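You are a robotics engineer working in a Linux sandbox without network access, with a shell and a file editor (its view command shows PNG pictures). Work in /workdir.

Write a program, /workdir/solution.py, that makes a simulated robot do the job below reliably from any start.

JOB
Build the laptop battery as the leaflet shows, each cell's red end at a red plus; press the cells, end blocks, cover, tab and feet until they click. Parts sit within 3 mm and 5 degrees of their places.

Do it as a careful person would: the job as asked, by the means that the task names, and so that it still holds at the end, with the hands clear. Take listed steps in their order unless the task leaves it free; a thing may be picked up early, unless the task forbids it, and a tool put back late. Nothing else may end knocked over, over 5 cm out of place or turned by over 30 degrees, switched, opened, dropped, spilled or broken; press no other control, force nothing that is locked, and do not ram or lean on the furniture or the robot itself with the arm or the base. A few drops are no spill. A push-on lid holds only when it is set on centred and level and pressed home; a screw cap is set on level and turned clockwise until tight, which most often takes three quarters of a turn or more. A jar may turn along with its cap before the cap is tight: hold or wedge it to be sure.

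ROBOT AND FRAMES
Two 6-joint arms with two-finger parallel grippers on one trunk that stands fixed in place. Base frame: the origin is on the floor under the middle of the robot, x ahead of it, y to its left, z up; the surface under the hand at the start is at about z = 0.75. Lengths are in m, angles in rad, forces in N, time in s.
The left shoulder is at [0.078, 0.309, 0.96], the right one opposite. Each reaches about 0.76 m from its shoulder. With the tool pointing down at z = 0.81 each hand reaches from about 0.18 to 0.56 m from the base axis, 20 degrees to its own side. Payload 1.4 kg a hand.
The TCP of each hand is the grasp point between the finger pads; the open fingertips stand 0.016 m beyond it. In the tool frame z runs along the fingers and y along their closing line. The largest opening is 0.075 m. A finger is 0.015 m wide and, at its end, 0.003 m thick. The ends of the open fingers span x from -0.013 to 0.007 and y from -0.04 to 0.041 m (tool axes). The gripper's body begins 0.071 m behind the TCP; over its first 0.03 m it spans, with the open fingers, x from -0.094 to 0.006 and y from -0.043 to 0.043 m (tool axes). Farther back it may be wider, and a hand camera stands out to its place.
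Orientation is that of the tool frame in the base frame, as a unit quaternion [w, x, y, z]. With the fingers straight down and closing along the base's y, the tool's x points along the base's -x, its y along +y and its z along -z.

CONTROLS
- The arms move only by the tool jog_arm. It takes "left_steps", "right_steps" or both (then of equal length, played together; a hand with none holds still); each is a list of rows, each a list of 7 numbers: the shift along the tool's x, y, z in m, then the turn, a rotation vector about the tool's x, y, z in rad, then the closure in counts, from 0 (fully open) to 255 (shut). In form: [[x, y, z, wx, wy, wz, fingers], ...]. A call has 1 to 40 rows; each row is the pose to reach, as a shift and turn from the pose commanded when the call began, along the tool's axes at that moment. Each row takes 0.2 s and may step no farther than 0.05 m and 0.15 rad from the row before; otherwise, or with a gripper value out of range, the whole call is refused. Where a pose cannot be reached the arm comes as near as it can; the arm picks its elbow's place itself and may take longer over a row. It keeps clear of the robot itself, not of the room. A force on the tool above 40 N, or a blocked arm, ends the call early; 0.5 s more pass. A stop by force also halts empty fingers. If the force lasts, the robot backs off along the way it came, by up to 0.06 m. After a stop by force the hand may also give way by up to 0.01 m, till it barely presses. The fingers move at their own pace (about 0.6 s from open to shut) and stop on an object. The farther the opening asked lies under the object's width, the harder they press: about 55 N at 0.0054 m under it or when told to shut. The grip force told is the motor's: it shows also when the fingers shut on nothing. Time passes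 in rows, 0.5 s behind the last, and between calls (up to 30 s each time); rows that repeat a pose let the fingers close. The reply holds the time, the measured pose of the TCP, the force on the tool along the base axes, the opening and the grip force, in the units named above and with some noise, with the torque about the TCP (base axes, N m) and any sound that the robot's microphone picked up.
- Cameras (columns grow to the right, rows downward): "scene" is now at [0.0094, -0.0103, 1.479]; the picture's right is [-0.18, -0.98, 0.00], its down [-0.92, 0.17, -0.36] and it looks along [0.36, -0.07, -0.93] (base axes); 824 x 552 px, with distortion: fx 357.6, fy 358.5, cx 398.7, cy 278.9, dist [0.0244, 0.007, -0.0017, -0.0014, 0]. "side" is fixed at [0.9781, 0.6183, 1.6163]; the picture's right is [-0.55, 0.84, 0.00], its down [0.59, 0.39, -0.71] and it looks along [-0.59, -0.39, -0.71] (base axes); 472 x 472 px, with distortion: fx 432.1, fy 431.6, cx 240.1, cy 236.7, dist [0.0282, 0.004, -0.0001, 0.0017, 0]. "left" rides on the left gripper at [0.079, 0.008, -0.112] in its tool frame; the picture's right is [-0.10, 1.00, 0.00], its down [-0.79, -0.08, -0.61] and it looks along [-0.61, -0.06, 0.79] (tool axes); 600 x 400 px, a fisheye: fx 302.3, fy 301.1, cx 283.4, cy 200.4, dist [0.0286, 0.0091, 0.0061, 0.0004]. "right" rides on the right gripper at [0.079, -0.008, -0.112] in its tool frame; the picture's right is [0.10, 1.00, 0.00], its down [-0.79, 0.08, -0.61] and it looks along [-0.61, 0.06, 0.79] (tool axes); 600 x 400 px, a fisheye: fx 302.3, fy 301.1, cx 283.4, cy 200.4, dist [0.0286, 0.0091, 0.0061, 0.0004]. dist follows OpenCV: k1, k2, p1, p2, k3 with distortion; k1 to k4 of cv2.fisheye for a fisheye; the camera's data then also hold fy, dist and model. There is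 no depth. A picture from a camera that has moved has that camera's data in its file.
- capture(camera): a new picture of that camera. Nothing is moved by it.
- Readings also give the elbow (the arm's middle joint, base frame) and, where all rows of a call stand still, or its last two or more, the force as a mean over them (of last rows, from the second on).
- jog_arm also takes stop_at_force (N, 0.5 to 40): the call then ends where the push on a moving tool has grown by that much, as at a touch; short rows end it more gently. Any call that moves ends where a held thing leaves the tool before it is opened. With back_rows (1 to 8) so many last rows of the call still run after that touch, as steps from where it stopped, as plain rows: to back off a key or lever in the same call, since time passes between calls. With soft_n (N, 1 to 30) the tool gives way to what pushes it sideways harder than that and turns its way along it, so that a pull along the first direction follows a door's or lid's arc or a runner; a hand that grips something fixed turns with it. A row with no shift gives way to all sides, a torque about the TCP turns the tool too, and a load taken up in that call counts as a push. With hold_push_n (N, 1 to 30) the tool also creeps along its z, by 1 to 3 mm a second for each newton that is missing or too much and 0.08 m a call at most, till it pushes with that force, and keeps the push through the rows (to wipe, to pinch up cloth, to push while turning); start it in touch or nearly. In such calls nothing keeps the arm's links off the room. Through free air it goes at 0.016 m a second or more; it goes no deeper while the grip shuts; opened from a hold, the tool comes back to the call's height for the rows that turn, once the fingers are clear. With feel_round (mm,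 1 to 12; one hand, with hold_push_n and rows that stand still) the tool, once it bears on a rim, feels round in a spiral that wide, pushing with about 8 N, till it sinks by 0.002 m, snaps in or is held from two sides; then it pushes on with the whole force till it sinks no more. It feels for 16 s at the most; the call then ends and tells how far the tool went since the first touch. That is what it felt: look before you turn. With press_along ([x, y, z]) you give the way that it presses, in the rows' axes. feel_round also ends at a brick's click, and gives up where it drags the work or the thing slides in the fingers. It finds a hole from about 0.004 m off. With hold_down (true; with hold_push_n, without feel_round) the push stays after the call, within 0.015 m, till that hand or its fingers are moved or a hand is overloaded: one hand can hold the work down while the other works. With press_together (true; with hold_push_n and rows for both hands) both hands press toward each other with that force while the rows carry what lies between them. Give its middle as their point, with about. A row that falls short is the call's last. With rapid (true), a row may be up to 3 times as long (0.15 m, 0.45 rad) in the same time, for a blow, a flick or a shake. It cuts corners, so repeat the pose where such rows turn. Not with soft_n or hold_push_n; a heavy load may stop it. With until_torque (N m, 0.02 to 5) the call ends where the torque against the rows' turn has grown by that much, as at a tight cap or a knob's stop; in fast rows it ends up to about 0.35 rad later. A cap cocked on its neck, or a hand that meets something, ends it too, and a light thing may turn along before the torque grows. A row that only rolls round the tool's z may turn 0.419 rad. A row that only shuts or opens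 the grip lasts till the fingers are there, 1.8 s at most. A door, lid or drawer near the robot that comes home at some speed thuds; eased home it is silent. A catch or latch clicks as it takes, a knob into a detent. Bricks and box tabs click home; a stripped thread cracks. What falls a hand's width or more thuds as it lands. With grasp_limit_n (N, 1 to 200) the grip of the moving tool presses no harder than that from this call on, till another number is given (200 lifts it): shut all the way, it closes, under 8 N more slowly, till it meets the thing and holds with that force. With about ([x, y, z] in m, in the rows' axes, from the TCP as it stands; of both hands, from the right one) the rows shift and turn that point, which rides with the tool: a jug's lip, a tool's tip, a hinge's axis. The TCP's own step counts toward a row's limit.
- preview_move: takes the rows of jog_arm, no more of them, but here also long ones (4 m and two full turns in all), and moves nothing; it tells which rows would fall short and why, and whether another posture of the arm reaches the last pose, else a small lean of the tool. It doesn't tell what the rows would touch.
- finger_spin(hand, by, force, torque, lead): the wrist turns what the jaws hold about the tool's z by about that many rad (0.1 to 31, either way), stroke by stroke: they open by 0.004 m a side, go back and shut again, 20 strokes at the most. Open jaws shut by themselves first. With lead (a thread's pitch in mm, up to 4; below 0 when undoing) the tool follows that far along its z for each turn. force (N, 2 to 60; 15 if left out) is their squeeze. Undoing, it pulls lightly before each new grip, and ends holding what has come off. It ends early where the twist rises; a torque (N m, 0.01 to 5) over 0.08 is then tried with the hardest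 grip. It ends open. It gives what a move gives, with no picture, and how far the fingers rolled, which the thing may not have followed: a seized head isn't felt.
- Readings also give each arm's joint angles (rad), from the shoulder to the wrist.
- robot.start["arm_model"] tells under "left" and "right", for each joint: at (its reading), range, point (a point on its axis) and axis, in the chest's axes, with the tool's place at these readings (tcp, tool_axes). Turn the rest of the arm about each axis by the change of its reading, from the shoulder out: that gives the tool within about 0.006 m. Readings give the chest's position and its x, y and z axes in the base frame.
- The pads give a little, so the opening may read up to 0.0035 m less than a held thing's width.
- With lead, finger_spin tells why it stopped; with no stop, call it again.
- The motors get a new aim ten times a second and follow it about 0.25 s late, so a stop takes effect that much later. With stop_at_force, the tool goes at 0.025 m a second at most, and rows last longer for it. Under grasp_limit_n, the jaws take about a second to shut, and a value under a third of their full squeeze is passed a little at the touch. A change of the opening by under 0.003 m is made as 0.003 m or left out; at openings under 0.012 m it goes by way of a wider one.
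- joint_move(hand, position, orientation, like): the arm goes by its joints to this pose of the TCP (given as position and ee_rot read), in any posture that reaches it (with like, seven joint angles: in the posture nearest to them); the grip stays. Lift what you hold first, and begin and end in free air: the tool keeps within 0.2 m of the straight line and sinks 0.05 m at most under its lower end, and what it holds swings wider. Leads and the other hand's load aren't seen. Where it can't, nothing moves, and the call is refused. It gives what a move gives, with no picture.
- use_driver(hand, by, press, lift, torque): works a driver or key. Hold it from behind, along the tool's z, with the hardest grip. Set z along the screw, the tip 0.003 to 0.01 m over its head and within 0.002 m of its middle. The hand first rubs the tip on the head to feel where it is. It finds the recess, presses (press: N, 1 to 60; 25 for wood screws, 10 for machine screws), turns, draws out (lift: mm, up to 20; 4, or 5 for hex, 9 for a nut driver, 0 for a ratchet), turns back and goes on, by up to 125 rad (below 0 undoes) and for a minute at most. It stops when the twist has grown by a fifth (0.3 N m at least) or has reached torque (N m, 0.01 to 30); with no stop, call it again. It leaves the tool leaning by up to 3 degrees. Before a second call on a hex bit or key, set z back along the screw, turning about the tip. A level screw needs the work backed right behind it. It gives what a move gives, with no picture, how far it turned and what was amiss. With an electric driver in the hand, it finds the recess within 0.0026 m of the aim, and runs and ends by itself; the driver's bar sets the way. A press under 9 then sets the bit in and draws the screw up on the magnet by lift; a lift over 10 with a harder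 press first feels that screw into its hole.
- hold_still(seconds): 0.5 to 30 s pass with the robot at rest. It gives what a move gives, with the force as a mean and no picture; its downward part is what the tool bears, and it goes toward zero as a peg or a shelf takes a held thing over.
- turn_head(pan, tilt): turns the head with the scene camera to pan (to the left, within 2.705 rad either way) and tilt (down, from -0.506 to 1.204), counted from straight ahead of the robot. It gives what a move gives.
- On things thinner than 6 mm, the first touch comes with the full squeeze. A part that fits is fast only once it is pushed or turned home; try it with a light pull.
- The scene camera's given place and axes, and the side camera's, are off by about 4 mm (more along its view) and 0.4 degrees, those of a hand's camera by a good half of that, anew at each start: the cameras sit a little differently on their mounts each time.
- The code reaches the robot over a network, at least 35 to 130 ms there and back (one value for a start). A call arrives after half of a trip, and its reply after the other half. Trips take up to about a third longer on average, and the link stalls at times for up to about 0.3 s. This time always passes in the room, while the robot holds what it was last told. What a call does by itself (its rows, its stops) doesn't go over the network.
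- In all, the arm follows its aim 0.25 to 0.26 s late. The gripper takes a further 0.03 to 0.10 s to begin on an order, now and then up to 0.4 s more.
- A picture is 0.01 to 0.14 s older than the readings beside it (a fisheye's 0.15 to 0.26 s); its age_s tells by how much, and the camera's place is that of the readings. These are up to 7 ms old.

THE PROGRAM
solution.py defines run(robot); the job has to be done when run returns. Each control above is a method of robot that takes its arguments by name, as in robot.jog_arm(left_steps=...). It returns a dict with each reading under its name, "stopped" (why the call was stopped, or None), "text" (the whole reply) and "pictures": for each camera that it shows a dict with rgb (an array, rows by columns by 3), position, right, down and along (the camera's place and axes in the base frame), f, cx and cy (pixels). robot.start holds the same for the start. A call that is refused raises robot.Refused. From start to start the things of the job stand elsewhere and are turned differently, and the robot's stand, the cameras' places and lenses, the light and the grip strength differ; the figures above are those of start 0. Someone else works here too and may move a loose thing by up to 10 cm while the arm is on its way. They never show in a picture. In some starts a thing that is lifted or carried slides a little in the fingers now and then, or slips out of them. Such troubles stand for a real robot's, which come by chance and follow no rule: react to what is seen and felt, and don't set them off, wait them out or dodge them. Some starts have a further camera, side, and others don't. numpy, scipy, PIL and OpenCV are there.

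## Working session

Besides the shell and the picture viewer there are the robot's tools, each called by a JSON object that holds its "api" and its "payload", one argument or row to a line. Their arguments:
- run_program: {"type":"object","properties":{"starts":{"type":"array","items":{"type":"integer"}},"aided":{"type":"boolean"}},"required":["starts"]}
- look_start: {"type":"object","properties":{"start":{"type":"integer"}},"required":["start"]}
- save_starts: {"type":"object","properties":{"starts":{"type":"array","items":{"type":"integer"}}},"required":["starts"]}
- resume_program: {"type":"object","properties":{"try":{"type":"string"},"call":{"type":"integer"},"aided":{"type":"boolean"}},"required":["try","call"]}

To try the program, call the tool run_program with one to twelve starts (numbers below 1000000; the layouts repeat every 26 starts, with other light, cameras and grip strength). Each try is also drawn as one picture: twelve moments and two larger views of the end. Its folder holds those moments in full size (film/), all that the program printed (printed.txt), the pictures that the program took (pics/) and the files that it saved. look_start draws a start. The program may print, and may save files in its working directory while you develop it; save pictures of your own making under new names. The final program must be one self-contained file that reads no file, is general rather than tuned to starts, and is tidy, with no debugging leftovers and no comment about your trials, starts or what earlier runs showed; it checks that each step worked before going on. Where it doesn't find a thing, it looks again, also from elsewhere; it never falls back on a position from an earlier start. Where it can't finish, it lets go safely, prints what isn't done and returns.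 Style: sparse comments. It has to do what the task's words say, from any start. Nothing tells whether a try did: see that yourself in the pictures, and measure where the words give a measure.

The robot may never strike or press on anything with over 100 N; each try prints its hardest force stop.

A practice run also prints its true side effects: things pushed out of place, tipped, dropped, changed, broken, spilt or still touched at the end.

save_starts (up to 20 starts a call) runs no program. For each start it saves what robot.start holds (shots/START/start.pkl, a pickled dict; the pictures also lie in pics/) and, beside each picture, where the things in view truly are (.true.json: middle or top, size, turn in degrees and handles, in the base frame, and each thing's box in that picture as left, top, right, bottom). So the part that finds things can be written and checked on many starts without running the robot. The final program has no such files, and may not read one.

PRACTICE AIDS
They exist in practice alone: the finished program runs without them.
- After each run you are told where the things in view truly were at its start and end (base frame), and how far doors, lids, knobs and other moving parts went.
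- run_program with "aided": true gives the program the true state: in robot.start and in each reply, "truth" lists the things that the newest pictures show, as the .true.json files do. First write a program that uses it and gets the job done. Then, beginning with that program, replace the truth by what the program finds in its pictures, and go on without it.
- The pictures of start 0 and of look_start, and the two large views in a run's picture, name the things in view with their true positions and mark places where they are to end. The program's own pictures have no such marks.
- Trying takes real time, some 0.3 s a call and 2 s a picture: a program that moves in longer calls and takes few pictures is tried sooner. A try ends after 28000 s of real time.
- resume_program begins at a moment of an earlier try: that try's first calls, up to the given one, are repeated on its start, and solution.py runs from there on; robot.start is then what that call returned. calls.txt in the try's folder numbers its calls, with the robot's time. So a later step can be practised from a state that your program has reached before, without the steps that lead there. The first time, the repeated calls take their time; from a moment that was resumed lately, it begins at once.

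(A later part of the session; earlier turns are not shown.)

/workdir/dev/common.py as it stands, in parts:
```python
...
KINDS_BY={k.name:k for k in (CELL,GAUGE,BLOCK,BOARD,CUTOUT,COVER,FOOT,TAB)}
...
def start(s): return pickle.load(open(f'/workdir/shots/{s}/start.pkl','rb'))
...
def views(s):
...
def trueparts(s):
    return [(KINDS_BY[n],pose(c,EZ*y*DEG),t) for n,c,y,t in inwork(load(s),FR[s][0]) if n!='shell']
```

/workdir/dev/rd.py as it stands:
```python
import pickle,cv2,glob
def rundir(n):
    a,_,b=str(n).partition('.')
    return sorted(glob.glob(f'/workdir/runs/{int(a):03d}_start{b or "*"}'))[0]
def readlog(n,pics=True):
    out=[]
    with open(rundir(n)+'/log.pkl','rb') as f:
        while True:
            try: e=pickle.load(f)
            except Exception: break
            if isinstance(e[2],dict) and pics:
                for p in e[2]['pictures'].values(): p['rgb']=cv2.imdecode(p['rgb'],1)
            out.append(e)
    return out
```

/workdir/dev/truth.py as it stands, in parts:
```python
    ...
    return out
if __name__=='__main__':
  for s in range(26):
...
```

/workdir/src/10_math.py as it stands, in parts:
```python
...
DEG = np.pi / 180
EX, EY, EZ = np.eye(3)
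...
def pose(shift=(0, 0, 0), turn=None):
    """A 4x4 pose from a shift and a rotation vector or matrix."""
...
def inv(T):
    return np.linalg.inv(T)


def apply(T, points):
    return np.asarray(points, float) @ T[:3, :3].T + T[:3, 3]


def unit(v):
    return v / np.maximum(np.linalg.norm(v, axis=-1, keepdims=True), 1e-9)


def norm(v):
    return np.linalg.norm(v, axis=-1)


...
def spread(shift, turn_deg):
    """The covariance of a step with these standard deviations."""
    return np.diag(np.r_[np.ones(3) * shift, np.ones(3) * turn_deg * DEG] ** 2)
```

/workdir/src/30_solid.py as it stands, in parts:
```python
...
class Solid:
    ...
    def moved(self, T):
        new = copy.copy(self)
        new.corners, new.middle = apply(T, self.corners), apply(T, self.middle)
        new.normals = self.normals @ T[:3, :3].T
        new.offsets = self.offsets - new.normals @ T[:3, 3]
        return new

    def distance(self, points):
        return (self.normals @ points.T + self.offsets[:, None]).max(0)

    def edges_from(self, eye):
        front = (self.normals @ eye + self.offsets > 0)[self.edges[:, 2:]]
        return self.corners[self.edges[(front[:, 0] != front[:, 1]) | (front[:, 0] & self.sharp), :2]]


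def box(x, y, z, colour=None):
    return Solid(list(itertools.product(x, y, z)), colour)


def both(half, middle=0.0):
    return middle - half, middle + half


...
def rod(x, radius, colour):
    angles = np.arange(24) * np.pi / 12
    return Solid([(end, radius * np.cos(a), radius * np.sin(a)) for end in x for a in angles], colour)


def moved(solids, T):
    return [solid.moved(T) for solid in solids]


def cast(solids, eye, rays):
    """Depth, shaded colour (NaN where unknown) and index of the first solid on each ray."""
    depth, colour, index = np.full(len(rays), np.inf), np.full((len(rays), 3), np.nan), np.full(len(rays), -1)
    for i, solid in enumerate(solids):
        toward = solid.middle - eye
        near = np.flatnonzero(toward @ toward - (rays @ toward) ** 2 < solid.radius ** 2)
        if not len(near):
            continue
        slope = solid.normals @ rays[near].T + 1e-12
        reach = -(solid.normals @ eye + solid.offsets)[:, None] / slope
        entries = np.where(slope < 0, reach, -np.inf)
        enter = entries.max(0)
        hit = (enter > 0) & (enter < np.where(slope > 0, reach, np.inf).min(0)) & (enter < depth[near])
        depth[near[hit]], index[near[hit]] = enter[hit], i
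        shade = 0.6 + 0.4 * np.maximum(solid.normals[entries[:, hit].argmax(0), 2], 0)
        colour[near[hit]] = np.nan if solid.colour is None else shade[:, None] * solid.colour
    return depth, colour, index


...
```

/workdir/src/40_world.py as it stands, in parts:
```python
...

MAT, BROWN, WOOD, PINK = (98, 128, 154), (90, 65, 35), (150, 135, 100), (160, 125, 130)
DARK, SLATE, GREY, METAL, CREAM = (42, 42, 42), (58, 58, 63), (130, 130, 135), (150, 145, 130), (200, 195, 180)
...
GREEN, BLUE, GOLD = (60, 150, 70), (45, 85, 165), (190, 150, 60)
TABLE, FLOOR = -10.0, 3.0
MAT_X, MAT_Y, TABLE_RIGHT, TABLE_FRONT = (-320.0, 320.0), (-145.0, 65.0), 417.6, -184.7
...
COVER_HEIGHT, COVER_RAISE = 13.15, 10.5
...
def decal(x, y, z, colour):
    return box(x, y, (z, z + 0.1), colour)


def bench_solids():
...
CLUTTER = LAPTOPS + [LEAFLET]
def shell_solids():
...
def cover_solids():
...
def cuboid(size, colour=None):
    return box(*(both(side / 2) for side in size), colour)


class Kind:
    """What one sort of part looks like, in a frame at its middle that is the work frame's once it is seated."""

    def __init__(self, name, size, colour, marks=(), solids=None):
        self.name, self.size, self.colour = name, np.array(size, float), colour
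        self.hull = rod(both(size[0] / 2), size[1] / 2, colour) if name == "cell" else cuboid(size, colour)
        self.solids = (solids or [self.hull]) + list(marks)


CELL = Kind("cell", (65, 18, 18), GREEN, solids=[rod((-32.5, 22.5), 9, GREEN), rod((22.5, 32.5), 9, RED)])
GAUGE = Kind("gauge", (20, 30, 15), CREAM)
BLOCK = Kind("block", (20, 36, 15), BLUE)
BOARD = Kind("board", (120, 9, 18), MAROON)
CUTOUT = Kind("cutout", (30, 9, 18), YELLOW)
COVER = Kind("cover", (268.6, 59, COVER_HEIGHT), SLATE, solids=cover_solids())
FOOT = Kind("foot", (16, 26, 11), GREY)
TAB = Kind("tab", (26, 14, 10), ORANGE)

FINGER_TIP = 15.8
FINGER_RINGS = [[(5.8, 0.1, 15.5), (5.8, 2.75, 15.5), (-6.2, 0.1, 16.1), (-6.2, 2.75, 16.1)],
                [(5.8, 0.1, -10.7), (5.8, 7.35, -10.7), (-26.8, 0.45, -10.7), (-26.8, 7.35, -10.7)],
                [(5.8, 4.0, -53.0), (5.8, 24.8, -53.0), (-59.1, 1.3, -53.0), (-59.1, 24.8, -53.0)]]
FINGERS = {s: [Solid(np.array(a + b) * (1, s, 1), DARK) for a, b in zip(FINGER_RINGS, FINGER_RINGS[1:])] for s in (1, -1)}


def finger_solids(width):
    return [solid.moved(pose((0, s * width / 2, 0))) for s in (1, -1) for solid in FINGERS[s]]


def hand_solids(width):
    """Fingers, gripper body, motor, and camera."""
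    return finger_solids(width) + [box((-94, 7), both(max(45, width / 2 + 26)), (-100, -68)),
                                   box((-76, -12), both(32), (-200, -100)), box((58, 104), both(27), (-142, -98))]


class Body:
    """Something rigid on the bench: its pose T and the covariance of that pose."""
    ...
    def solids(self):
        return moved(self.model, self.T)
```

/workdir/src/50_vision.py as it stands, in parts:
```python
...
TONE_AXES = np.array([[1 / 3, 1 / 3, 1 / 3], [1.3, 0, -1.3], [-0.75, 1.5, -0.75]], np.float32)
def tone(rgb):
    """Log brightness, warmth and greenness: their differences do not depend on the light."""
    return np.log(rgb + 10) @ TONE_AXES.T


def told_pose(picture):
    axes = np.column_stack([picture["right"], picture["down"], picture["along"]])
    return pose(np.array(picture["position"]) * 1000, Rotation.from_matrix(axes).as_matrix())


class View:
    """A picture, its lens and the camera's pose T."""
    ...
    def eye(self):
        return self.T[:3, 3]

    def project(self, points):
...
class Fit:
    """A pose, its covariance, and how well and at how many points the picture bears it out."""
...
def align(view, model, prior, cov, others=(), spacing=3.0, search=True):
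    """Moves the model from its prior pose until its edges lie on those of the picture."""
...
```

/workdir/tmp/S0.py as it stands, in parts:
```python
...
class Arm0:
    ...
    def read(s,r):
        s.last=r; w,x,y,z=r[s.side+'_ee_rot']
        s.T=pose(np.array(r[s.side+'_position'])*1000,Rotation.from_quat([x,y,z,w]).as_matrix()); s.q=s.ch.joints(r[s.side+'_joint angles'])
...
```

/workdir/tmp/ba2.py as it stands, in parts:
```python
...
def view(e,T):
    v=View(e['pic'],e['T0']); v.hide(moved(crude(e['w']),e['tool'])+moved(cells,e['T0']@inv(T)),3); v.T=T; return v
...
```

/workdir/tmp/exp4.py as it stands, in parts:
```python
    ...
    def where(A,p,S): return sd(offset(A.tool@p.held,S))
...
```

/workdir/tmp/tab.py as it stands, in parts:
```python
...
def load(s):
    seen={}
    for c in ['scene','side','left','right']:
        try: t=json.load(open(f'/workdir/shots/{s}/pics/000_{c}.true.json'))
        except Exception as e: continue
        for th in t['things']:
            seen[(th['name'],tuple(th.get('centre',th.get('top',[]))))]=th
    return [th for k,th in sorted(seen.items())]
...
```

```bash
cd /workdir; for s in 16 19 2; do echo == $s; cut -c1-110 runs/019_start$s/dbg.txt | awk 'NR<=5 || /left cal/ || /unreach/'; done; grep -h cal0 runs/019_*/dbg.txt | cut -c1-80; python3 - <<'EOF'
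import sys; sys.path+=['dev']
from rd import *
L=readlog('19.16',False); print(L[-1][2]['text'][:900]); print(L[-3][2]['right_position'])
EOF
```

```text
== 16
mount 0.4117931878348208
6 right cal0 0.75/292 0.69/319 [ 2.   1.6  3.1 -0.2 -0.6 -0.9] [ 0.3  0.4  1.9  1.  -0.  -0. ]
8 right cal1 0.79/179 0.56/250 [ 1.7 -0.4 -1.2 -0.3 -0.3  0.3] [ 0.4  0.3  2.1  0.7 -0.  -0.8]
10 right cal2 0.65/205 0.78/882 [-0.3 -0.3  0.4  0.2  0.  -0. ] [ 0.4  0.4  2.   0.5 -0.   0.6]
12 right board 0.77/319 0.73/562 [-0.5 -0.2  0.1 -0.1  0.1  0.1] [ 0.2  0.5  1.9  0.8 -0.  -0. ]
== 19
mount 0.37389377868625007
6 right cal0 0.52/238 0.63/481 [-2.3 -2.3  5.6 -2.1 -2.2 -0.4] [ 0.1  0.9  1.   1.1 -0.   0. ]
8 right cal1 0.83/188 0.60/408 [ 0.8  0.  -0.1  0.  -0.1  0.1] [ 0.1  1.   1.   1.1 -0.  -0.9]
10 right cal2 0.68/180 0.73/1081 [-3.  -1.1  0.2 -0.1 -0.2  0.2] [ 0.1  1.   1.   0.9 -0.1  0.6]
12 right board 0.48/251 0.67/243 [-1.8  0.8 -1.6 -0.2  0.1  0. ] [-0.3  0.9  1.2  1.  -0.  -0. ]
43 left cal0 0.42/398 0.70/371 [-3.7 -0.6  7.4  0.8  2.5 -1. ] [-0.5  0.9  1.1  0.8  0.  -0. ]
45 left cal1 0.56/309 0.70/501 [-0.1  0.8  0.1  0.5  0.2 -0.1] [-0.5  1.   1.   0.7  0.   0.9]
48 left cal2 0.55/391 0.71/753 [ 1.4 -0.7 -0.9  0.3  0.3  0.1] [-0.5  1.   1.   0.5  0.1 -0.7]
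== 2
mount 0.43783374575085743
6 right cal0 0.58/306 0.60/346 [-2.8  6.9  4.2 -1.2  0.  -2.5] [ 0.6  0.8  1.3  1.2 -0.   0. ]
8 right cal1 0.82/153 0.53/257 [ 1.2 -0.4 -1.5 -0.3 -0.1  0.2] [ 0.6  0.6  1.6  0.9  0.  -0.9]
10 right cal2 0.64/139 0.72/953 [-0.  -0.9  0.3 -0.   0.   0.3] [0.6 0.7 1.5 0.7 0.  0.6]
12 right board 0.69/159 0.71/91 [-0.6  2.3  0.3  0.2 -0.1 -0.1] [ 0.   0.9  1.2  1.1  0.  -0. ]
41 left cal0 0.55/451 0.58/412 [-7.5  6.2  6.3 -1.  -1.  -0. ] [-0.2  0.6  1.7  1.1  0.   0. ]
43 left cal1 0.54/351 0.66/355 [-1.  -0.7 -1.8 -0.2 -0.1  0.1] [-0.3  0.5  1.9  0.8 -0.   0.8]
45 left cal2 0.54/280 0.72/988 [ 0.1 -0.1  1.   0.1  0.6 -0.1] [-0.3  0.5  1.9  0.6 -0.  -0.7]
6 right cal0 0.70/315 0.65/314 [ 2.9  2.1  5.9 -2.6 -0.8  0.9] [ 0.4  0.7  1.4  
42 left cal0 0.61/491 0.62/384 [ 0.8  0.3  2.4  1.7 -2.5 -0.3] [-0.4  0.8  1.4  
6 right cal0 0.75/292 0.69/319 [ 2.   1.6  3.1 -0.2 -0.6 -0.9] [ 0.3  0.4  1.9  
6 right cal0 0.52/238 0.63/481 [-2.3 -2.3  5.6 -2.1 -2.2 -0.4] [ 0.1  0.9  1.   
43 left cal0 0.42/398 0.70/371 [-3.7 -0.6  7.4  0.8  2.5 -1. ] [-0.5  0.9  1.1  
6 right cal0 0.58/306 0.60/346 [-2.8  6.9  4.2 -1.2  0.  -2.5] [ 0.6  0.8  1.3  
41 left cal0 0.55/451 0.58/412 [-7.5  6.2  6.3 -1.  -1.  -0. ] [-0.2  0.6  1.7  
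6 right cal0 0.56/391 0.63/389 [-1.8 11.1  4.2  0.9 -0.6  5.7] [ 0.1  0.9  1.1  
42 left cal0 0.51/308 0.70/518 [ 0.4  7.   6.3  2.1 -2.6  1.5] [-0.5  0.9  1.   
6 right cal0 0.58/299 0.65/479 [-6.7  3.   0.7  3.6  1.3 -2.7] [ 0.3  0.7  1.4  
42 left cal0 0.44/301 0.62/293 [-11.1   7.3   6.5  -1.6   4.1   4. ] [-0.5  0.8 
6 right cal0 0.63/74 0.72/663 [-4.8  8.   7.   6.9  1.  -1.4] [ 0.3  0.9  1.   1
43 left cal0 0.57/402 0.73/320 [-0.7  0.8  5.5 -0.3  2.5 -2.1] [-0.3  0.9  1.1  
6 right cal0 0.67/190 0.70/575 [ 1.5  8.8  5.8 -0.2  1.8 -1. ] [ 0.1  0.9  1.1  
42 left cal0 0.64/302 0.72/348 [-3.1 10.4  2.9 -1.  -0.8  1.5] [-0.5  0.9  1.   
time_s: 47.6
left_position: [0.2006, 0.4313, 0.9618]
left_ee_rot: [-0.005, -0.002, 1.0, 0.003]
left_ft_force: [3.6, 1.0, 2.5]
left_torque: [0.03, 0.1, 0.03]
left_grip_width: 0.075
left_gripper_force: 0.1
left_joint angles: [-0.611, -0.166, 0.0, 2.053, 1.26, 1.583, -0.607]
left_elbow: [0.0409, 0.2859, 1.2198]
right_position: [0.2078, -0.4067, 0.8146]
right_ee_rot: [0.008, 0.42, 0.907, -0.008]
right_ft_force: [3.4, -2.9, -1.5]
right_torque: [0.09, -0.02, 0.09]
right_grip_width: 0.075
right_gripper_force: 0.0
right_joint angles: [-0.663, 0.047, 0.0, 2.492, 0.583, 1.583, 0.204]
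right_elbow: [0.0851, -0.32, 1.2241]
right hand out of reach, approached as far as the arm can: row 4 (row 4: the arm would meet the robot's body; short by 0.007 m and 0.157 rad)
right joints allow a turn about the tool's z of: [0.0, -1.571]
chest position: [-0.0001, -0.0, 0.96]
chest axes: [[1.0, 0.0, 0.0], [0.0, 1.0
[0.2213, -0.4134, 0.8146]
```

```bash
cd /workdir && cat >> dev/common.py <<'EOF'
def loadviews(run):
    out=[]
    with open(rundir(run)+'/views.pkl','rb') as f:
        while True:
            try: tag,d,extra=pickle.load(f)
            except Exception: break
            v=View.__new__(View); v.__dict__=d; v.rgb=v.rgb.astype(np.float32); out.append((tag,v,extra))
    return out
def closeup(v,c,r=30,n=200,tag='',solids=None):
    z=unit(c-v.eye); x=unit(EX-z*z[0]); y=np.cross(z,x); g=np.linspace(-r,r,n)
    im=cv2.remap(v.rgb,v.project(c+g[None,:,None]*x+g[:,None,None]*y).astype(np.float32),None,cv2.INTER_CUBIC)[...,::-1].clip(0,255).astype(np.uint8).copy()
    for s in solids or []:
        for e in s.edges_from(v.eye):
            d=e-v.eye; p=np.c_[d@x,d@y]/(d@z)[:,None]*norm(c-v.eye); p=((p/r+1)/2*(n-1)*16).round().astype(int); cv2.line(im,tuple(p[0]),tuple(p[1]),(255,0,255),1,cv2.LINE_AA,4)
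    cv2.putText(im,tag,(2,12),0,.42,(0,0,0),3); cv2.putText(im,tag,(2,12),0,.42,(255,255,255)); return im
def sheet(ims,path='/workdir/tmp/o1.png',cols=7):
    ims=list(ims)
    while len(ims)%cols: ims.append(ims[0]*0)
    cv2.imwrite(path,np.vstack([np.hstack(ims[i:i+cols]) for i in range(0,len(ims),cols)]))
EOF
cat > tmp/v1.py <<'EOF'
exec(open('/workdir/dev/common.py').read())
ims=[]
for s,names in ((2,('tab','gauge','block')),(14,('block','cutout')),(9,('cutout','tab')),(24,('tab','foot')),(16,('foot',)),(22,('board',)),(19,('foot',)),(4,('tab',))):
    for tag,v,T in loadviews(f'19.{s}'):
        if tag in names and (tag!='foot' or T[1,3]>60): ims.append(closeup(v,T[:3,3],65 if tag=='board' else 27,tag=f'{s} {tag}'))
sheet(ims)
EOF
OMP_NUM_THREADS=1 python3 tmp/v1.py
```

```text
(no output)
```

View /workdir/tmp/o1.png

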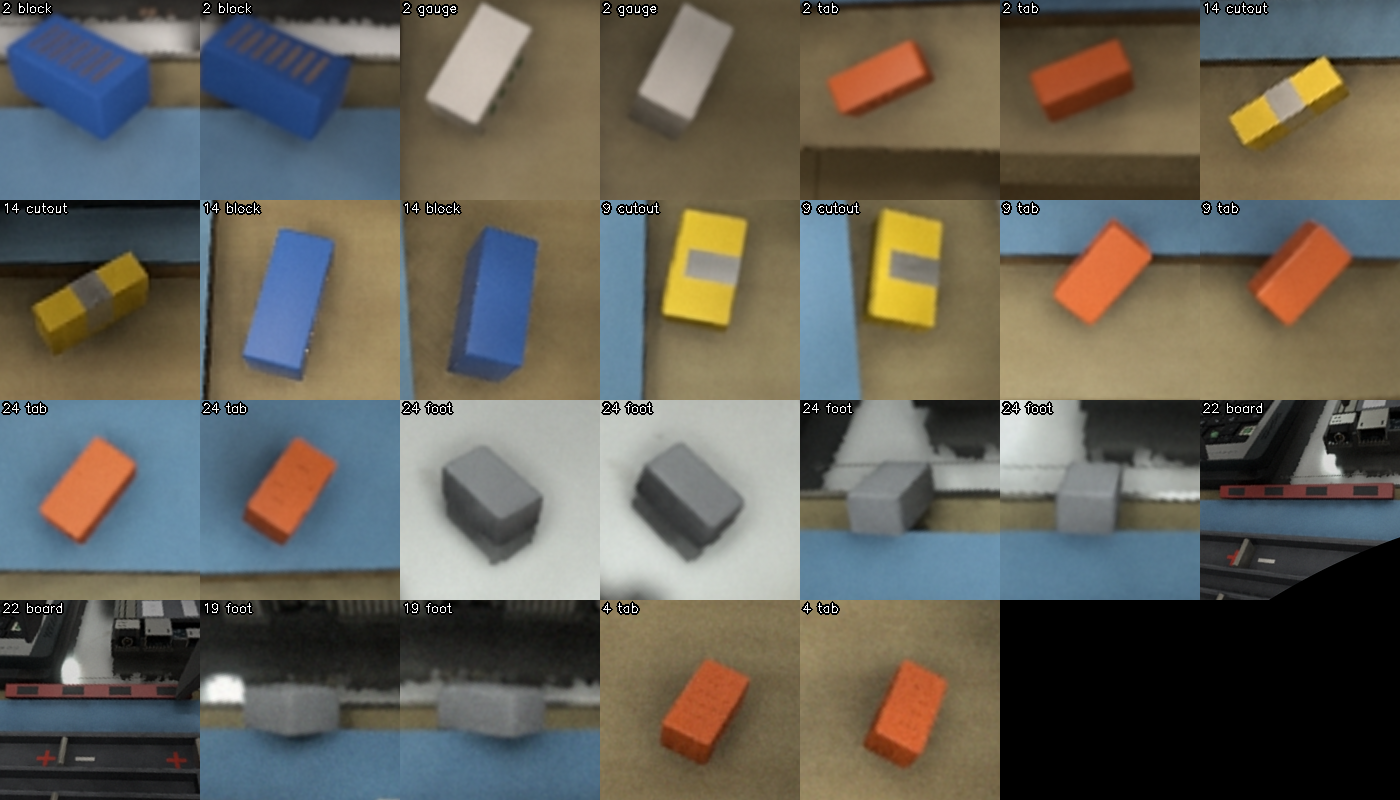

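```bash
cd /workdir
python3 - <<'EOF'
p='src/40_world.py'; s=open(p).read()
a=s.index('MAT, BROWN'); b=s.index('TABLE, FLOOR')
s=s[:a]+'''MAT, BROWN, WOOD, PINK = (98, 128, 154), (90, 65, 35), (150, 135, 100), (175, 145, 150)
DARK, SLATE, GREY, METAL, CREAM = (42, 42, 42), (62, 62, 64), (152, 152, 156), (150, 145, 135), (228, 222, 212)
RED, MAROON, ORANGE, YELLOW = (195, 60, 52), (155, 55, 50), (222, 108, 60), (240, 200, 62)
GREEN, BLUE, GOLD = (80, 165, 88), (64, 108, 190), (170, 145, 120)
'''+s[b:]
a=s.index('class Kind'); b=s.index('FINGER_TIP =')
s=s[:a]+'''class Kind:
    """What one sort of part looks like, in a frame at its middle that is the work frame's once it is seated."""

    def __init__(self, name, size, colour, marks=(), solids=None):
        self.name, self.size, self.colour = name, np.array(size, float), np.array(colour, float)
        self.hull = rod(both(size[0] / 2), size[1] / 2, colour) if name == "cell" else cuboid(size, colour)
        self.solids = (solids or [self.hull]) + list(marks)
        self.sample_skin(400)

    def sample_skin(self, count):
        """Spreads points over the surface, each with its normal, colour and area."""
        sides = np.vstack([np.eye(3), -np.eye(3)])
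        areas = np.tile(self.size.prod() / self.size, 2)
        outward = np.repeat(sides, np.round(count * areas / areas.sum()).astype(int), 0)
        scatter = np.outer(np.arange(len(outward)), (0.8191725, 0.6710436, 0.5497005)) % 1 - 0.5
        starts = np.where(outward == 0, scatter * self.size, outward * (self.size / 2 + 2))
        hits = [cast(self.solids, start, -side[None]) for start, side in zip(starts, outward)]
        depth, index = np.array([hit[0][0] for hit in hits]), np.array([hit[2][0] for hit in hits])
        starts, outward, depth, index = (values[index >= 0] for values in (starts, outward, depth, index))
        self.points = starts - depth[:, None] * outward
        self.normals = self.hull.normals[np.argmax(self.points @ self.hull.normals.T + self.hull.offsets, 1)]
        self.colours = np.array([self.solids[i].colour for i in index], np.float32)
        self.areas = areas.sum() / count / np.abs(self.normals).sum(1)


CELL = Kind("cell", (65, 18, 18), GREEN, solids=[rod((-32.5, 22.5), 9, GREEN), rod((22.5, 32.5), 9, RED)])
GAUGE = Kind("gauge", (20, 30, 15), CREAM, [decal(both(3), both(1.5, y), 7.5, GREEN) for y in (-8.25, -2.75, 2.75, 8.25)])
BLOCK = Kind("block", (20, 36, 15), BLUE, [decal(both(6), both(0.8, 4 * k), 7.5, GOLD) for k in range(-3, 4)])
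BOARD = Kind("board", (120, 9, 18), MAROON, [chip for x in (-45, -15, 15, 45) for chip in (
    decal(both(7, x), both(3), 9, SLATE), box(both(7, x), both(4.6), (-4, 6), SLATE))])
CUTOUT = Kind("cutout", (30, 9, 18), YELLOW, [box(both(4), both(4.6), (-3, 9.1), METAL)])
COVER = Kind("cover", (268.6, 59, COVER_HEIGHT), SLATE, solids=cover_solids())
FOOT = Kind("foot", (16, 26, 11), GREY)
TAB = Kind("tab", (26, 14, 10), ORANGE)

'''+s[b:]
open(p,'w').write(s)
p='src/30_solid.py'; s=open(p).read()
s=s.replace('''        shade = 0.6 + 0.4 * np.maximum(solid.normals[entries[:, hit].argmax(0), 2], 0)
        colour[near[hit]] = np.nan if solid.colour is None else shade[:, None] * solid.colour''','''        light = shade(solid.normals[entries[:, hit].argmax(0)])
        colour[near[hit]] = np.nan if solid.colour is None else light * solid.colour''')
s=s.replace('''def cast(solids''','''def shade(normals):
    return 0.5 + 0.5 * np.maximum(normals[..., 2:], -0.2)


def cast(solids''')
open(p,'w').write(s)
EOF
cat > src/55_find.py <<'EOF'
# ---------------------------------------------------------------- finding the parts

FLIPS = np.array([np.diag(signs) for signs in ((1, 1, 1), (-1, -1, 1), (1, -1, -1), (-1, 1, -1))], float)
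OUTWARD = np.array([-EX, EX, -EY, EY])
MAT_EDGES = np.abs([*MAT_X, *MAT_Y])


def find_mat(view):
    """The work frame in the base frame, roughly, from the mat's blue rectangle."""
    grid = np.stack([*np.meshgrid(np.arange(-750, 750, 5), np.arange(-450, 450, 5)), np.zeros((180, 300))], -1)
    found = []
    for yaw in np.arange(-135, -44, 2) * DEG:
        frame = pose((500, 0, 760), EZ * yaw)
        rgb, seen = view.sample(view.project(apply(frame, grid)))
        blue = np.clip((rgb[..., 2] - rgb[..., 0]) / (rgb.mean(2) + 40), 0, 0.25) * seen
        inner, outer = (cv2.boxFilter(blue, -1, size, normalize=False) for size in ((129, 43), (141, 55)))
        score = 2 * inner - outer
        found.append((score.max(), frame @ pose(grid.reshape(-1, 3)[score.argmax()] - EY * np.mean(MAT_Y))))
    return max(found, key=lambda item: item[0])[1]


def mismatch(tones, expected, brightness_slack):
    slack = np.float32([brightness_slack, 0.1, 0.05]) + np.float32([0, 0.13, 0.15]) * np.abs(expected)
    return np.log1p(np.sum(((tones - expected) / slack) ** 2, -1) / 2)


def on_bench(points):
    """Whether a part can lie there: on the table and not among the laptops or under the leaflet."""
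    flat = points.reshape(-1, 3) * (1, 1, 0)
    free = np.min([solid.distance(flat) for solid in CLUTTER], 0) > 3
    return (free & (flat[:, 0] < TABLE_RIGHT) & (flat[:, 1] > TABLE_FRONT) & (flat[:, 1] < 185)).reshape(points.shape[:-1])


def resting(size, R, xy, tipped):
    """Poses of a box, turned by R and put down at xy: on the mat, on the table, or tipped over the mat's edge."""
    half = np.abs(R) @ size / 2
    beyond = xy @ OUTWARD[:, :2].T - MAT_EDGES
    out, beyond = OUTWARD[beyond.argmax(1)], beyond.max(1)
    reach = np.sum(np.abs(out) * half, 1)
    angle = np.arcsin(-TABLE / np.maximum(beyond + reach, -TABLE))
    stable = (beyond + half[:, 2] * np.tan(angle) > -1) & (half[:, 2] * np.tan(angle) < reach + 1) & (beyond < reach)
    tipped = stable & (tipped | ((beyond > 1) & (beyond < reach - 2)))
    tip = Rotation.from_rotvec(np.cross(EZ, out) * (angle * tipped)[:, None])
    arm = beyond[:, None] * out + half * EZ
    T = np.tile(np.eye(4), (len(R), 1, 1))
    T[:, :3, :3] = tip.as_matrix() @ R
    T[:, :3, 3] = np.c_[xy, TABLE * (~tipped & (beyond > 1))] - beyond[:, None] * out + tip.apply(arm)
    return T


class Chart:
    """A picture laid out on the mat's plane, with how unlike the bare bench each millimetre of it looks."""
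    GRID = np.stack([*np.meshgrid(np.arange(-440, 450), np.arange(-215, 215)), np.zeros((430, 890))], -1)
    ORIGIN = GRID[0, 0, :2]
    ON_MAT = np.all(GRID @ OUTWARD.T < MAT_EDGES, -1)
    BEHIND = GRID[:, 0, 1] > MAT_Y[1] - 2

    def __init__(self, view):
        self.view, self.eye = view, view.eye.copy()
        rgb, self.seen = view.sample(view.project(self.GRID))
        sample = rgb[self.seen & self.ON_MAT & (rgb[..., 2] > 1.2 * rgb[..., 0])]
        if len(sample) > 300:
            rgb *= MAT / np.median(sample, 0)
        self.tones = tone(rgb)
        self.strange = np.minimum(*(mismatch(self.tones, tone(np.float32(colour)), 0.6) for colour in (MAT, WOOD)))
        self.even_light(self.seen & (self.strange < 0.6))
        rows = self.tones[self.BEHIND]
        usual = ndimage.median_filter(rows[:, ::5], size=(1, 21, 1)).repeat(5, 1)
        usual = np.clip(usual, np.float32([0, -0.6, -0.03]), np.float32([9, 0.55, 0.16]))
        self.strange[self.BEHIND] = np.minimum(self.strange[self.BEHIND], mismatch(rows, usual, 0.25))
        self.clear = self.seen

    def even_light(self, bare):
        excess = (self.tones[..., 0] - tone(np.float32(MAT))[0]) * bare
        self.tones[..., 0] -= cv2.blur(excess, (121, 121)) / (cv2.blur(np.float32(bare), (121, 121)) + 0.02)

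    def pixels(self, points):
        sight = points - self.eye
        return self.eye[:2] - self.ORIGIN + sight[..., :2] * (self.eye[2] / np.maximum(-sight[..., 2:], 1))

    def leave_out(self, solids):
        clear = np.uint8(self.seen)
        for solid in solids:
            cv2.fillConvexPoly(clear, cv2.convexHull(np.int32(self.pixels(solid.corners).round())), 0)
        self.clear = cv2.erode(clear, np.ones((5, 5), np.uint8), borderValue=0) > 0

    def spots(self, kind, count):
        """The places with the most of the kind's colour."""
        gain = np.clip(self.strange - mismatch(self.tones, tone(np.float32(0.85 * kind.colour)), 0.4), -1, 2) * self.clear
        gain = cv2.GaussianBlur(gain, (0, 0), np.sqrt(kind.size[0] * kind.size[1]) / 4)[::3, ::3]
        peaks = (gain > 0.05) & (gain == ndimage.maximum_filter(gain, 7))
        places = self.GRID[::3, ::3][peaks][np.argsort(-gain[peaks])]
        places += (self.eye - places) * 5 / self.eye[2]
        return list(places[on_bench(places)][:count])

    def evidence(self, kind, poses):
        """For each pose, how much of the area that the part would cover looks like it, and that area."""
        R, shifts = poses[:, :3, :3].transpose(0, 2, 1), poses[:, None, :3, 3]
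        normals = kind.normals @ R
        area = np.sum(normals * unit(self.eye - shifts), -1) * kind.areas
        trial, point = np.nonzero(area > 0)
        pixels = np.clip(self.pixels((kind.points @ R + shifts)[trial, point]).round(), 0, np.array(self.seen.shape[::-1]) - 1)
        at = tuple(np.int32(pixels).T[::-1])
        expected = tone(kind.colours[point] * np.float32(shade(normals[trial, point])))
        gain = np.clip(self.strange[at] - mismatch(self.tones[at], expected, 0.25), -2, 2.5) / 2
        area = area[trial, point] * self.clear[at]
        return np.bincount(trial, gain * area, len(poses)), np.bincount(trial, area, len(poses))


def search_resting(kind, charts, place, face):
    """The best pose at rest near the place with that axis upright, by annealing."""
    rng, count = np.random.default_rng(0), 300
    lying = pose(turn=np.cross(np.eye(3)[face], EZ) * np.pi / 2)[:3, :3]
    scale = np.array([kind.size.max() / 6 + 2] * 2 + [0.6])
    state = np.c_[place[:2] + scale[:2] * rng.standard_normal((count, 2)), rng.uniform(0, 2 * np.pi, count)]
    choice = rng.integers(8, size=count)
    for heat in np.geomspace(0.6, 0.03, 11):
        poses = resting(kind.size, Rotation.from_rotvec(state[:, 2:] * EZ).as_matrix() @ lying @ FLIPS[choice % 4], state[:, :2], choice > 3)
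        score, area = np.sum([chart.evidence(kind, poses) for chart in charts], 0)
        order = np.argsort(-score * on_bench(poses[:, :3, 3]))
        parents = order[np.r_[:12, rng.integers(20, size=130)]]
        fresh = np.arange(len(parents)) >= 12
        state = state[parents] + heat * scale * rng.standard_normal((len(parents), 3)) * fresh[:, None]
        choice = np.where(fresh & (rng.random(len(parents)) < 0.3), rng.integers(8, size=len(parents)), choice[parents])
    return Fit(poses[order[0]], None, score[order[0]], area[order[0]])


EOF
cat > tmp/f1.py <<'EOF'
exec(open('/workdir/dev/common.py').read())
STATIC=[s for s in bench_solids()[3:]]+shell_solids()
def survey(v):
    ch=Chart(v); found=[]
    for kind,n in ((COVER,1),(CELL,6),(BOARD,1),(BLOCK,1),(CUTOUT,1),(TAB,1),(GAUGE,1),(FOOT,3)):
        for i in range(n):
            ch.leave_out(STATIC+[k.hull.moved(f.T) for k,f in found])
            fits=[search_resting(kind,[ch],p,face) for p in ch.spots(kind,1 if kind is CELL else 2) for face in ((2,) if kind in (CELL,COVER) else (2,int(np.argmin(kind.size[:2]))))]
            if fits: found.append((kind,max(fits,key=lambda f:f.score)))
    return ch,found
def report(s,v,tp):
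    t=time.time(); ch,found=survey(v); o=''
    for k,f in found:
        c=[(norm(T[:2,3]-f.T[:2,3]),T,tl) for kk,T,tl in tp if kk is k]
        d,T,tl=min(c,key=lambda e:e[0]) if c else (999,np.eye(4),0)
        tilt=np.degrees(np.arccos(min(1,abs(f.T[2,2])))); dy=np.degrees(np.arctan2(f.T[1,0],f.T[0,0])-np.arctan2(T[1,0],T[0,0])); per=360 if k in (CELL,COVER) else 180; dy=(dy+per/2)%per-per/2
        if d>8: o+=f' [{k.name} FALSE {f.score:.0f}/{f.count:.0f} at {f.T[0,3]:.0f},{f.T[1,3]:.0f}]'
        elif k is FOOT or d>3.5 or (abs(dy)>8 and tl<80) or (abs(tilt-tl)>10 and k is not CELL) or f.score/f.count<.45: o+=f' {k.name}({f.score/f.count:.2f} d{d:.0f} y{dy:.0f} t{tilt:.0f}/{tl})'
    print(s,f'{time.time()-t:.1f}s',o,flush=True)
if __name__=='__main__':
  for s in (2,14,16,22,24,9,19,4): report(s,loadviews(f'19.{s}')[0][1],trueparts(s))
EOF
OMP_NUM_THREADS=1 python3 tmp/f1.py
```

```text
2 3.1s  cell(0.91 d4 y-1 t0/2) cell(0.75 d4 y0 t0/2) cell(0.81 d4 y-0 t0/2) board(0.62 d4 y1 t7/7) block(0.74 d6 y39 t72/24) cutout(-0.20 d2 y8 t0/0) tab(0.73 d2 y-1 t0/90) [gauge FALSE 311/712 at -26,121] foot(0.55 d1 y-4 t0/0) foot(0.45 d2 y7 t0/0) [foot FALSE 88/471 at 349,-93]
14 3.0s  cell(0.89 d4 y-3 t0/2) board(0.60 d2 y2 t45/0) cutout(0.30 d1 y3 t0/0) [gauge FALSE 197/732 at -26,121] foot(0.41 d1 y3 t0/0) foot(0.39 d1 y3 t0/0) [foot FALSE 118/485 at 133,79]
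16 2.9s  block(0.26 d1 y-3 t0/0) cutout(0.44 d3 y4 t21/26) [gauge FALSE 236/727 at -26,121] [foot FALSE 294/466 at 352,-178] [foot FALSE 298/478 at 400,-167] foot(0.55 d2 y-5 t0/0)
22 2.5s  block(0.32 d1 y-7 t0/0) cutout(-0.12 d2 y-9 t0/0) [gauge FALSE 132/747 at -25,108] foot(0.55 d1 y-0 t0/0) foot(0.46 d1 y-6 t0/0) [foot FALSE 76/245 at -35,129]
24 3.0s  block(0.22 d1 y-1 t0/0) cutout(0.24 d1 y-1 t0/0) tab(0.35 d0 y-2 t0/0) [foot FALSE 228/459 at -22,116] [foot FALSE 81/433 at -41,119] foot(0.23 d1 y0 t23/26)
9 3.0s  cover(0.42 d1 y1 t0/0) board(0.38 d2 y1 t0/0) block(0.16 d1 y-1 t0/0) cutout(0.12 d3 y2 t65/90) tab(0.39 d2 y-6 t34/33) [foot FALSE 171/446 at -22,119] foot(0.25 d3 y13 t27/0) [foot FALSE 53/422 at -41,126]
19 2.9s  block(0.23 d3 y-9 t22/0) cutout(-0.10 d3 y-10 t0/0) [foot FALSE 252/531 at -26,108] foot(0.22 d2 y-3 t0/0) [foot FALSE 95/531 at -424,-37]
4 2.7s  board(0.53 d7 y2 t90/0) [cutout FALSE -38/320 at 363,-85] gauge(0.40 d5 y-1 t90/0) [foot FALSE 195/459 at -22,118] foot(0.41 d1 y4 t0/0) [foot FALSE 87/359 at -38,126]
```

```bash
cd /workdir && cat > tmp/f2.py <<'EOF'
exec(open('/workdir/dev/common.py').read())
import collections
D=collections.defaultdict(list); faces=collections.defaultdict(list)
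for s in (2,14,16,22,24,9,19,4):
    tp=trueparts(s)
    for tag,v,T0 in loadviews(f'19.{s}'):
        if tag.startswith('cal'): continue
        ch=Chart(v)
        for k,T,tl in tp:
            if tl>2 or (tag!='survey' and (k.name!=tag or norm(T[:2,3]-T0[:2,3])>15)): continue
            if k is COVER: T[2,3]=COVER_HEIGHT/2
            else: T[2,3]=k.size[2]/2+(TABLE if T[2,3]<k.size[2]/2-5 else 0)
            f=align(v,[k.hull],T,spread(np.array([2,2,.1]),np.array([.1,.1,1.5])),bench_solids(),2)
            for nm,n in (('top',EZ),('x',EX),('x',-EX),('y',EY),('y',-EY)):
                if unit(v.eye-T[:3,3])@f.T[:3,:3]@n<.45: continue
                m=(k.normals@n>.9)&np.all(k.colours==k.colour,1)&np.all(np.abs(k.points)*(n==0)<k.size/2-2,1)
                px=ch.pixels(apply(f.T,k.points[m])).round().astype(int)
                if len(px) and ch.seen[px[:,1],px[:,0]].all(): D[k.name,nm=='top',tag=='survey'].append(np.median(ch.tones[px[:,1],px[:,0]],0))
                if tag!='survey' and f.score>.5 and k not in (FOOT,COVER,CELL):
                    a,b=[i for i in range(3) if not n[i]]; q=4 if k is BOARD else 8
                    U,W=np.meshgrid(np.arange(-k.size[a]/2-2,k.size[a]/2+2,1/q),-np.arange(-k.size[b]/2-2,k.size[b]/2+2,1/q)); P=n*k.size/2+U[...,None]*np.eye(3)[a]+W[...,None]*np.eye(3)[b]
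                    faces[k.name,nm].append(v.sample(v.project(apply(f.T,P)))[0])
for n,a in sorted(D.items()):
    a=np.array(a); print(n,len(a),'model',tone(KINDS_BY[n[0]].colour*(1 if n[1] else .5)),'med',np.median(a,0),'min',a.min(0),'max',a.max(0),'rgb',(np.exp(np.median(a,0)@np.linalg.inv(TONE_AXES.T))-10).round())
im=np.zeros((480,1500,3),np.uint8); x=0; xb=0
for (n,nm),a in sorted(faces.items()):
    m=np.median(a,0)[...,::-1]; m=(m*230/m.max()).astype(np.uint8)
    if n=='board':
        if nm!='x': im[350:350+m.shape[0],xb:xb+m.shape[1]]=m; xb+=520
    elif nm=='top' or (n,nm)==('cutout','y'): im[:m.shape[0],x:x+m.shape[1]]=m; x+=300
cv2.imwrite('tmp/o1.png',im)
EOF
OMP_NUM_THREADS=1 python3 tmp/f2.py
```

```text
('block', False, False) 2 model [ 4.18 -1.19 -0.06] med [ 4.32 -1.19 -0.04] min [ 4.26 -1.21 -0.04] max [ 4.39 -1.16 -0.04] rgb [ 38.  64. 110.]
('block', False, True) 5 model [ 4.18 -1.19 -0.06] med [ 4.23 -1.39  0.  ] min [ 4.16 -1.48 -0.06] max [ 4.29 -1.08  0.02] rgb [ 30.  59. 108.]
('block', True, False) 10 model [ 4.79 -1.29 -0.05] med [ 4.8  -0.89 -0.08] min [ 4.63 -1.04 -0.15] max [ 4.96 -0.59  0.06] rgb [ 78. 108. 165.]
('block', True, True) 5 model [ 4.79 -1.29 -0.05] med [ 4.81 -0.61 -0.09] min [ 4.77 -0.7  -0.13] max [ 4.89 -0.57  0.01] rgb [ 89. 108. 149.]
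('board', False, False) 3 model [ 3.88  1.19 -0.58] med [ 4.01  0.72 -0.53] min [ 4.01  0.68 -0.6 ] max [ 4.09  0.96 -0.51] rgb [72. 34. 37.]
('board', False, True) 3 model [ 3.88  1.19 -0.58] med [ 3.98  0.52 -0.5 ] min [ 3.75  0.32 -0.51] max [ 3.99  0.54 -0.43] rgb [63. 33. 39.]
('board', True, False) 8 model [ 4.46  1.32 -0.64] med [ 4.62  1.06 -0.55] min [ 4.44  0.91 -0.62] max [ 4.85  1.19 -0.49] rgb [162.  69.  66.]
('board', True, True) 5 model [ 4.46  1.32 -0.64] med [ 4.64  0.76 -0.42] min [ 4.58  0.52 -0.45] max [ 4.8   0.83 -0.38] rgb [142.  76.  75.]
('cell', False, True) 28 model [ 4.14 -0.1   0.87] med [ 4.51 -0.03  0.43] min [ 4.34 -0.1   0.3 ] max [4.58 0.06 0.9 ] rgb [ 71. 100.  73.]
('cell', True, False) 8 model [ 4.75 -0.11  0.93] med [ 4.86 -0.07  0.76] min [ 4.77 -0.11  0.74] max [ 4.94 -0.04  0.83] rgb [ 96. 172. 102.]
('cell', True, True) 35 model [ 4.75 -0.11  0.93] med [ 4.89 -0.16  0.69] min [ 4.82 -0.22  0.58] max [ 4.93 -0.08  0.83] rgb [ 97. 170. 111.]
('cover', False, True) 4 model [ 3.72 -0.03 -0.02] med [ 3.72 -0.46  0.03] min [ 3.67 -0.54  0.01] max [ 3.77 -0.44  0.07] rgb [24. 32. 39.]
('cover', True, True) 8 model [ 4.29 -0.04 -0.02] med [ 4.44 -0.04 -0.02] min [ 4.41 -0.07 -0.03] max [ 4.49  0.02 -0.01] rgb [74. 74. 77.]
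('cutout', False, False) 2 model [4.43 1.5  0.61] med [4.58 1.55 0.64] min [4.56 1.54 0.63] max [4.59 1.57 0.64] rgb [143. 119.  36.]
('cutout', False, True) 5 model [4.43 1.5  0.61] med [4.63 0.99 0.43] min [4.32 0.73 0.34] max [4.64 1.39 0.56] rgb [127. 114.  54.]
('cutout', True, False) 12 model [5.05 1.62 0.67] med [5.03 1.7  0.71] min [4.82 1.33 0.58] max [5.17 1.83 0.79] rgb [242. 200.  58.]
('cutout', True, True) 6 model [5.05 1.62 0.67] med [5.15 0.73 0.34] min [5.13 0.53 0.27] max [5.26 1.06 0.43] rgb [201. 190. 110.]
('foot', False, False) 9 model [ 4.46 -0.03 -0.02] med [ 4.46  0.02 -0.01] min [ 4.32 -0.04 -0.03] max [4.7  0.11 0.02] rgb [77. 76. 76.]
('foot', False, True) 9 model [ 4.46 -0.03 -0.02] med [ 4.48 -0.28  0.01] min [ 4.28 -0.4  -0.03] max [4.55 0.19 0.05] rgb [69. 79. 88.]
('foot', True, False) 20 model [ 5.1  -0.03 -0.02] med [ 5.1   0.01 -0.03] min [ 4.91 -0.04 -0.04] max [5.18 0.02 0.02] rgb [156. 153. 155.]
('foot', True, True) 11 model [ 5.1  -0.03 -0.02] med [ 5.14 -0.04 -0.03] min [ 5.11 -0.08 -0.03] max [ 5.23 -0.   -0.01] rgb [160. 159. 165.]
('gauge', False, True) 3 model [4.79 0.09 0.01] med [4.81 0.17 0.03] min [4.66 0.11 0.01] max [4.9  0.18 0.05] rgb [119. 114. 104.]
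('gauge', True, False) 8 model [5.44 0.09 0.01] med [ 5.47  0.09 -0.  ] min [ 5.22  0.07 -0.02] max [5.54 0.12 0.01] rgb [237. 228. 220.]
('gauge', True, True) 4 model [5.44 0.09 0.01] med [ 5.4  -0.01  0.01] min [ 5.27 -0.05  0.  ] max [5.49 0.04 0.02] rgb [210. 212. 211.]
('tab', False, False) 2 model [ 4.21  1.44 -0.13] med [ 4.25  1.82 -0.03] min [ 4.24  1.78 -0.04] max [ 4.25  1.86 -0.02] rgb [131.  59.  25.]
('tab', False, True) 5 model [ 4.21  1.44 -0.13] med [ 4.15  1.55 -0.02] min [ 3.94  0.64 -0.23] max [4.5  1.84 0.09] rgb [105.  53.  25.]
('tab', True, False) 9 model [ 4.82  1.56 -0.12] med [ 4.86  1.5  -0.12] min [ 4.73  1.2  -0.2 ] max [ 5.07  1.66 -0.1 ] rgb [227. 113.  65.]
('tab', True, True) 5 model [ 4.82  1.56 -0.12] med [ 4.88  1.27 -0.1 ] min [ 4.84  0.92 -0.16] max [ 5.05  1.38 -0.05] rgb [209. 115.  72.]
```

View /workdir/tmp/o1.png

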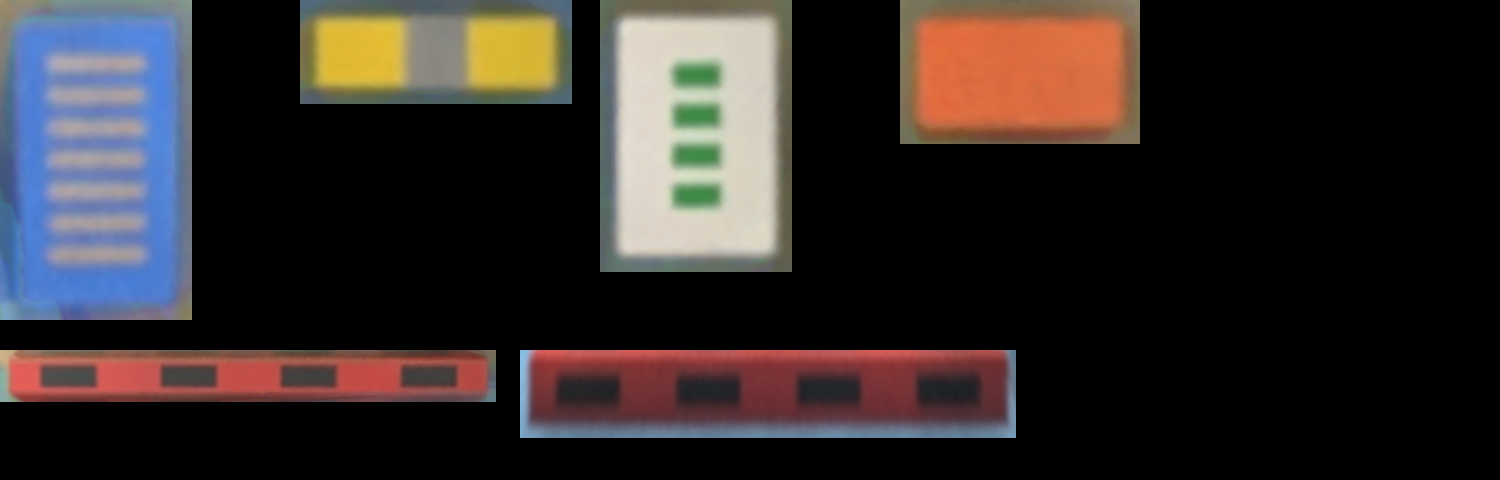

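```bash
cd /workdir && python3 - <<'EOF'
p='src/40_world.py'; s=open(p).read()
s=s.replace("(-8.25, -2.75, 2.75, 8.25)","(-7.5, -2.5, 2.5, 7.5)").replace("both(0.8, 4 * k)","both(1, 4 * k)").replace("decal(both(7, x), both(3), 9, SLATE), box(both(7, x), both(4.6), (-4, 6), SLATE)","decal(both(7, x), both(2.5), 9, SLATE), box(both(8, x), both(4.6), both(4), SLATE)")
s=s.replace("(62, 62, 64), (152, 152, 156)","(70, 70, 73), (156, 155, 158)").replace("(155, 55, 50), (222, 108, 60), (240, 200, 62)","(156, 68, 66), (224, 113, 66), (232, 198, 70)").replace("(80, 165, 88), (64, 108, 190), (170, 145, 120)","(88, 168, 96), (70, 110, 180), (135, 130, 140)")
open(p,'w').write(s)
p='src/55_find.py'; s=open(p).read()
a=s.index('def mismatch'); b=s.index('def on_bench')
s=s[:a]+'''def mismatch(tones, expected, light_slack, fading=0.0):
    """How unlike the expected tones are; gloss and blur may fade a colour by the given share."""
    miss, hue = (tones - expected) * np.float32([1 / light_slack, 10, 18]), expected * np.float32([0, 10, 18]) * fading
    strength = np.sum(hue ** 2, -1)
    colour_miss = np.sum(miss[..., 1:] ** 2, -1) - np.sum(miss * hue, -1) ** 2 / (1 + 1.07 * strength)
    return np.log1p((miss[..., 0] ** 2 + colour_miss / (1 + 0.07 * strength)) / 2)


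'''+s[b:]
s=s.replace("tone(np.float32(0.85 * kind.colour)), 0.4)","tone(np.float32(0.85 * kind.colour)), 0.4, 0.3)").replace("expected, 0.25), -2, 2.5)","expected, 0.2, 0.3), -2, 2.5)")
s=s.replace('''    return Fit(poses[order[0]], None, score[order[0]], area[order[0]])
''','''    return judge(kind, charts, poses[order[0]])


def judge(kind, charts, T):
    """The evidence for a pose, less where the same colour goes on around the part."""
    around = T @ np.array([pose(sign * (side + 2) * axis) for side, axis in zip(kind.size, np.eye(3)) for sign in (1, -1)
                           if abs(T[2, :3] @ axis) < np.abs(T[2, :3]).max()])
    score, area = np.sum([chart.evidence(kind, np.r_[T[None], around]) for chart in charts], 0)
    return Fit(T, None, score[0] - np.maximum(score[1:], 0).sum(), area[0] + 1)
''')
open(p,'w').write(s)
EOF
python3 - <<'EOF'
exec(open('/workdir/dev/common.py').read())
pic=start(0)['pictures']['scene']; v=View(pic,told_pose(pic))
X,Y=np.meshgrid(np.arange(-300,300,2),np.arange(-600,600,2)); P=np.stack([X,Y,X*0+893],-1).reshape(-1,3); px=v.project(P)
for q in ((572,293),(666,428),(119,376),(97,550),(566,352),(192,422)): print(P[norm(px-q).argmin()])
EOF
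sed -i 's/1 if kind is CELL else 2)/1 if kind is CELL else 4 if kind in (GAUGE,FOOT) else 2)/' tmp/f1.py; OMP_NUM_THREADS=1 python3 tmp/f1.py
```

```text
[ 152 -342  893]
[ -74 -400  893]
[154 406 893]
[-70 408 893]
[  58 -296  893]
[ 64 296 893]
2 5.4s  cell(1.02 d4 y-1 t0/2) [cell FALSE 297/1179 at 328,30] cell(0.94 d4 y-3 t0/2) tab(1.14 d2 y4 t0/90) foot(0.83 d2 y-3 t0/0) foot(0.72 d2 y5 t0/0) [foot FALSE 242/473 at -22,119]
14 5.4s  board(0.81 d2 y2 t47/0) block(0.76 d6 y-38 t0/90) [gauge FALSE 133/721 at -27,120] foot(0.69 d1 y3 t0/0) foot(0.66 d1 y2 t0/0) [foot FALSE 150/487 at 133,79]
16 5.2s  [cell FALSE 406/1192 at 233,-47] foot(0.87 d2 y-4 t0/0) [foot FALSE 233/473 at -22,117] [foot FALSE 94/316 at -36,128]
22 5.2s  [board FALSE -1040/1691 at -73,93] [gauge FALSE 272/662 at 370,-149] foot(0.79 d1 y-2 t0/0) [foot FALSE 188/455 at -21,116] [foot FALSE 106/505 at 314,65]
24 5.2s  cutout(0.70 d5 y-2 t90/0) [foot FALSE 175/459 at -22,116] foot(0.26 d1 y1 t24/26) [foot FALSE 41/274 at -36,119]
9 5.4s  gauge(0.81 d4 y0 t0/0) [foot FALSE 146/446 at -22,118] foot(0.30 d4 y13 t28/0) foot(0.19 d1 y-81 t82/32)
19 5.6s  foot(0.49 d2 y-2 t0/0) [foot FALSE 246/532 at -26,109] [foot FALSE 67/256 at -32,126]
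4 5.2s  [cell FALSE 471/1188 at 234,21] [cell FALSE 525/856 at 183,32] [board FALSE 152/988 at -159,-96] [block FALSE 174/876 at 188,-130] [cutout FALSE 125/540 at 365,-83] [tab FALSE 188/278 at -302,-41] [gauge FALSE 231/639 at 369,41] foot(0.33 d2 y80 t90/90) [foot FALSE 136/443 at -22,118] [foot FALSE 39/390 at -33,148]
```

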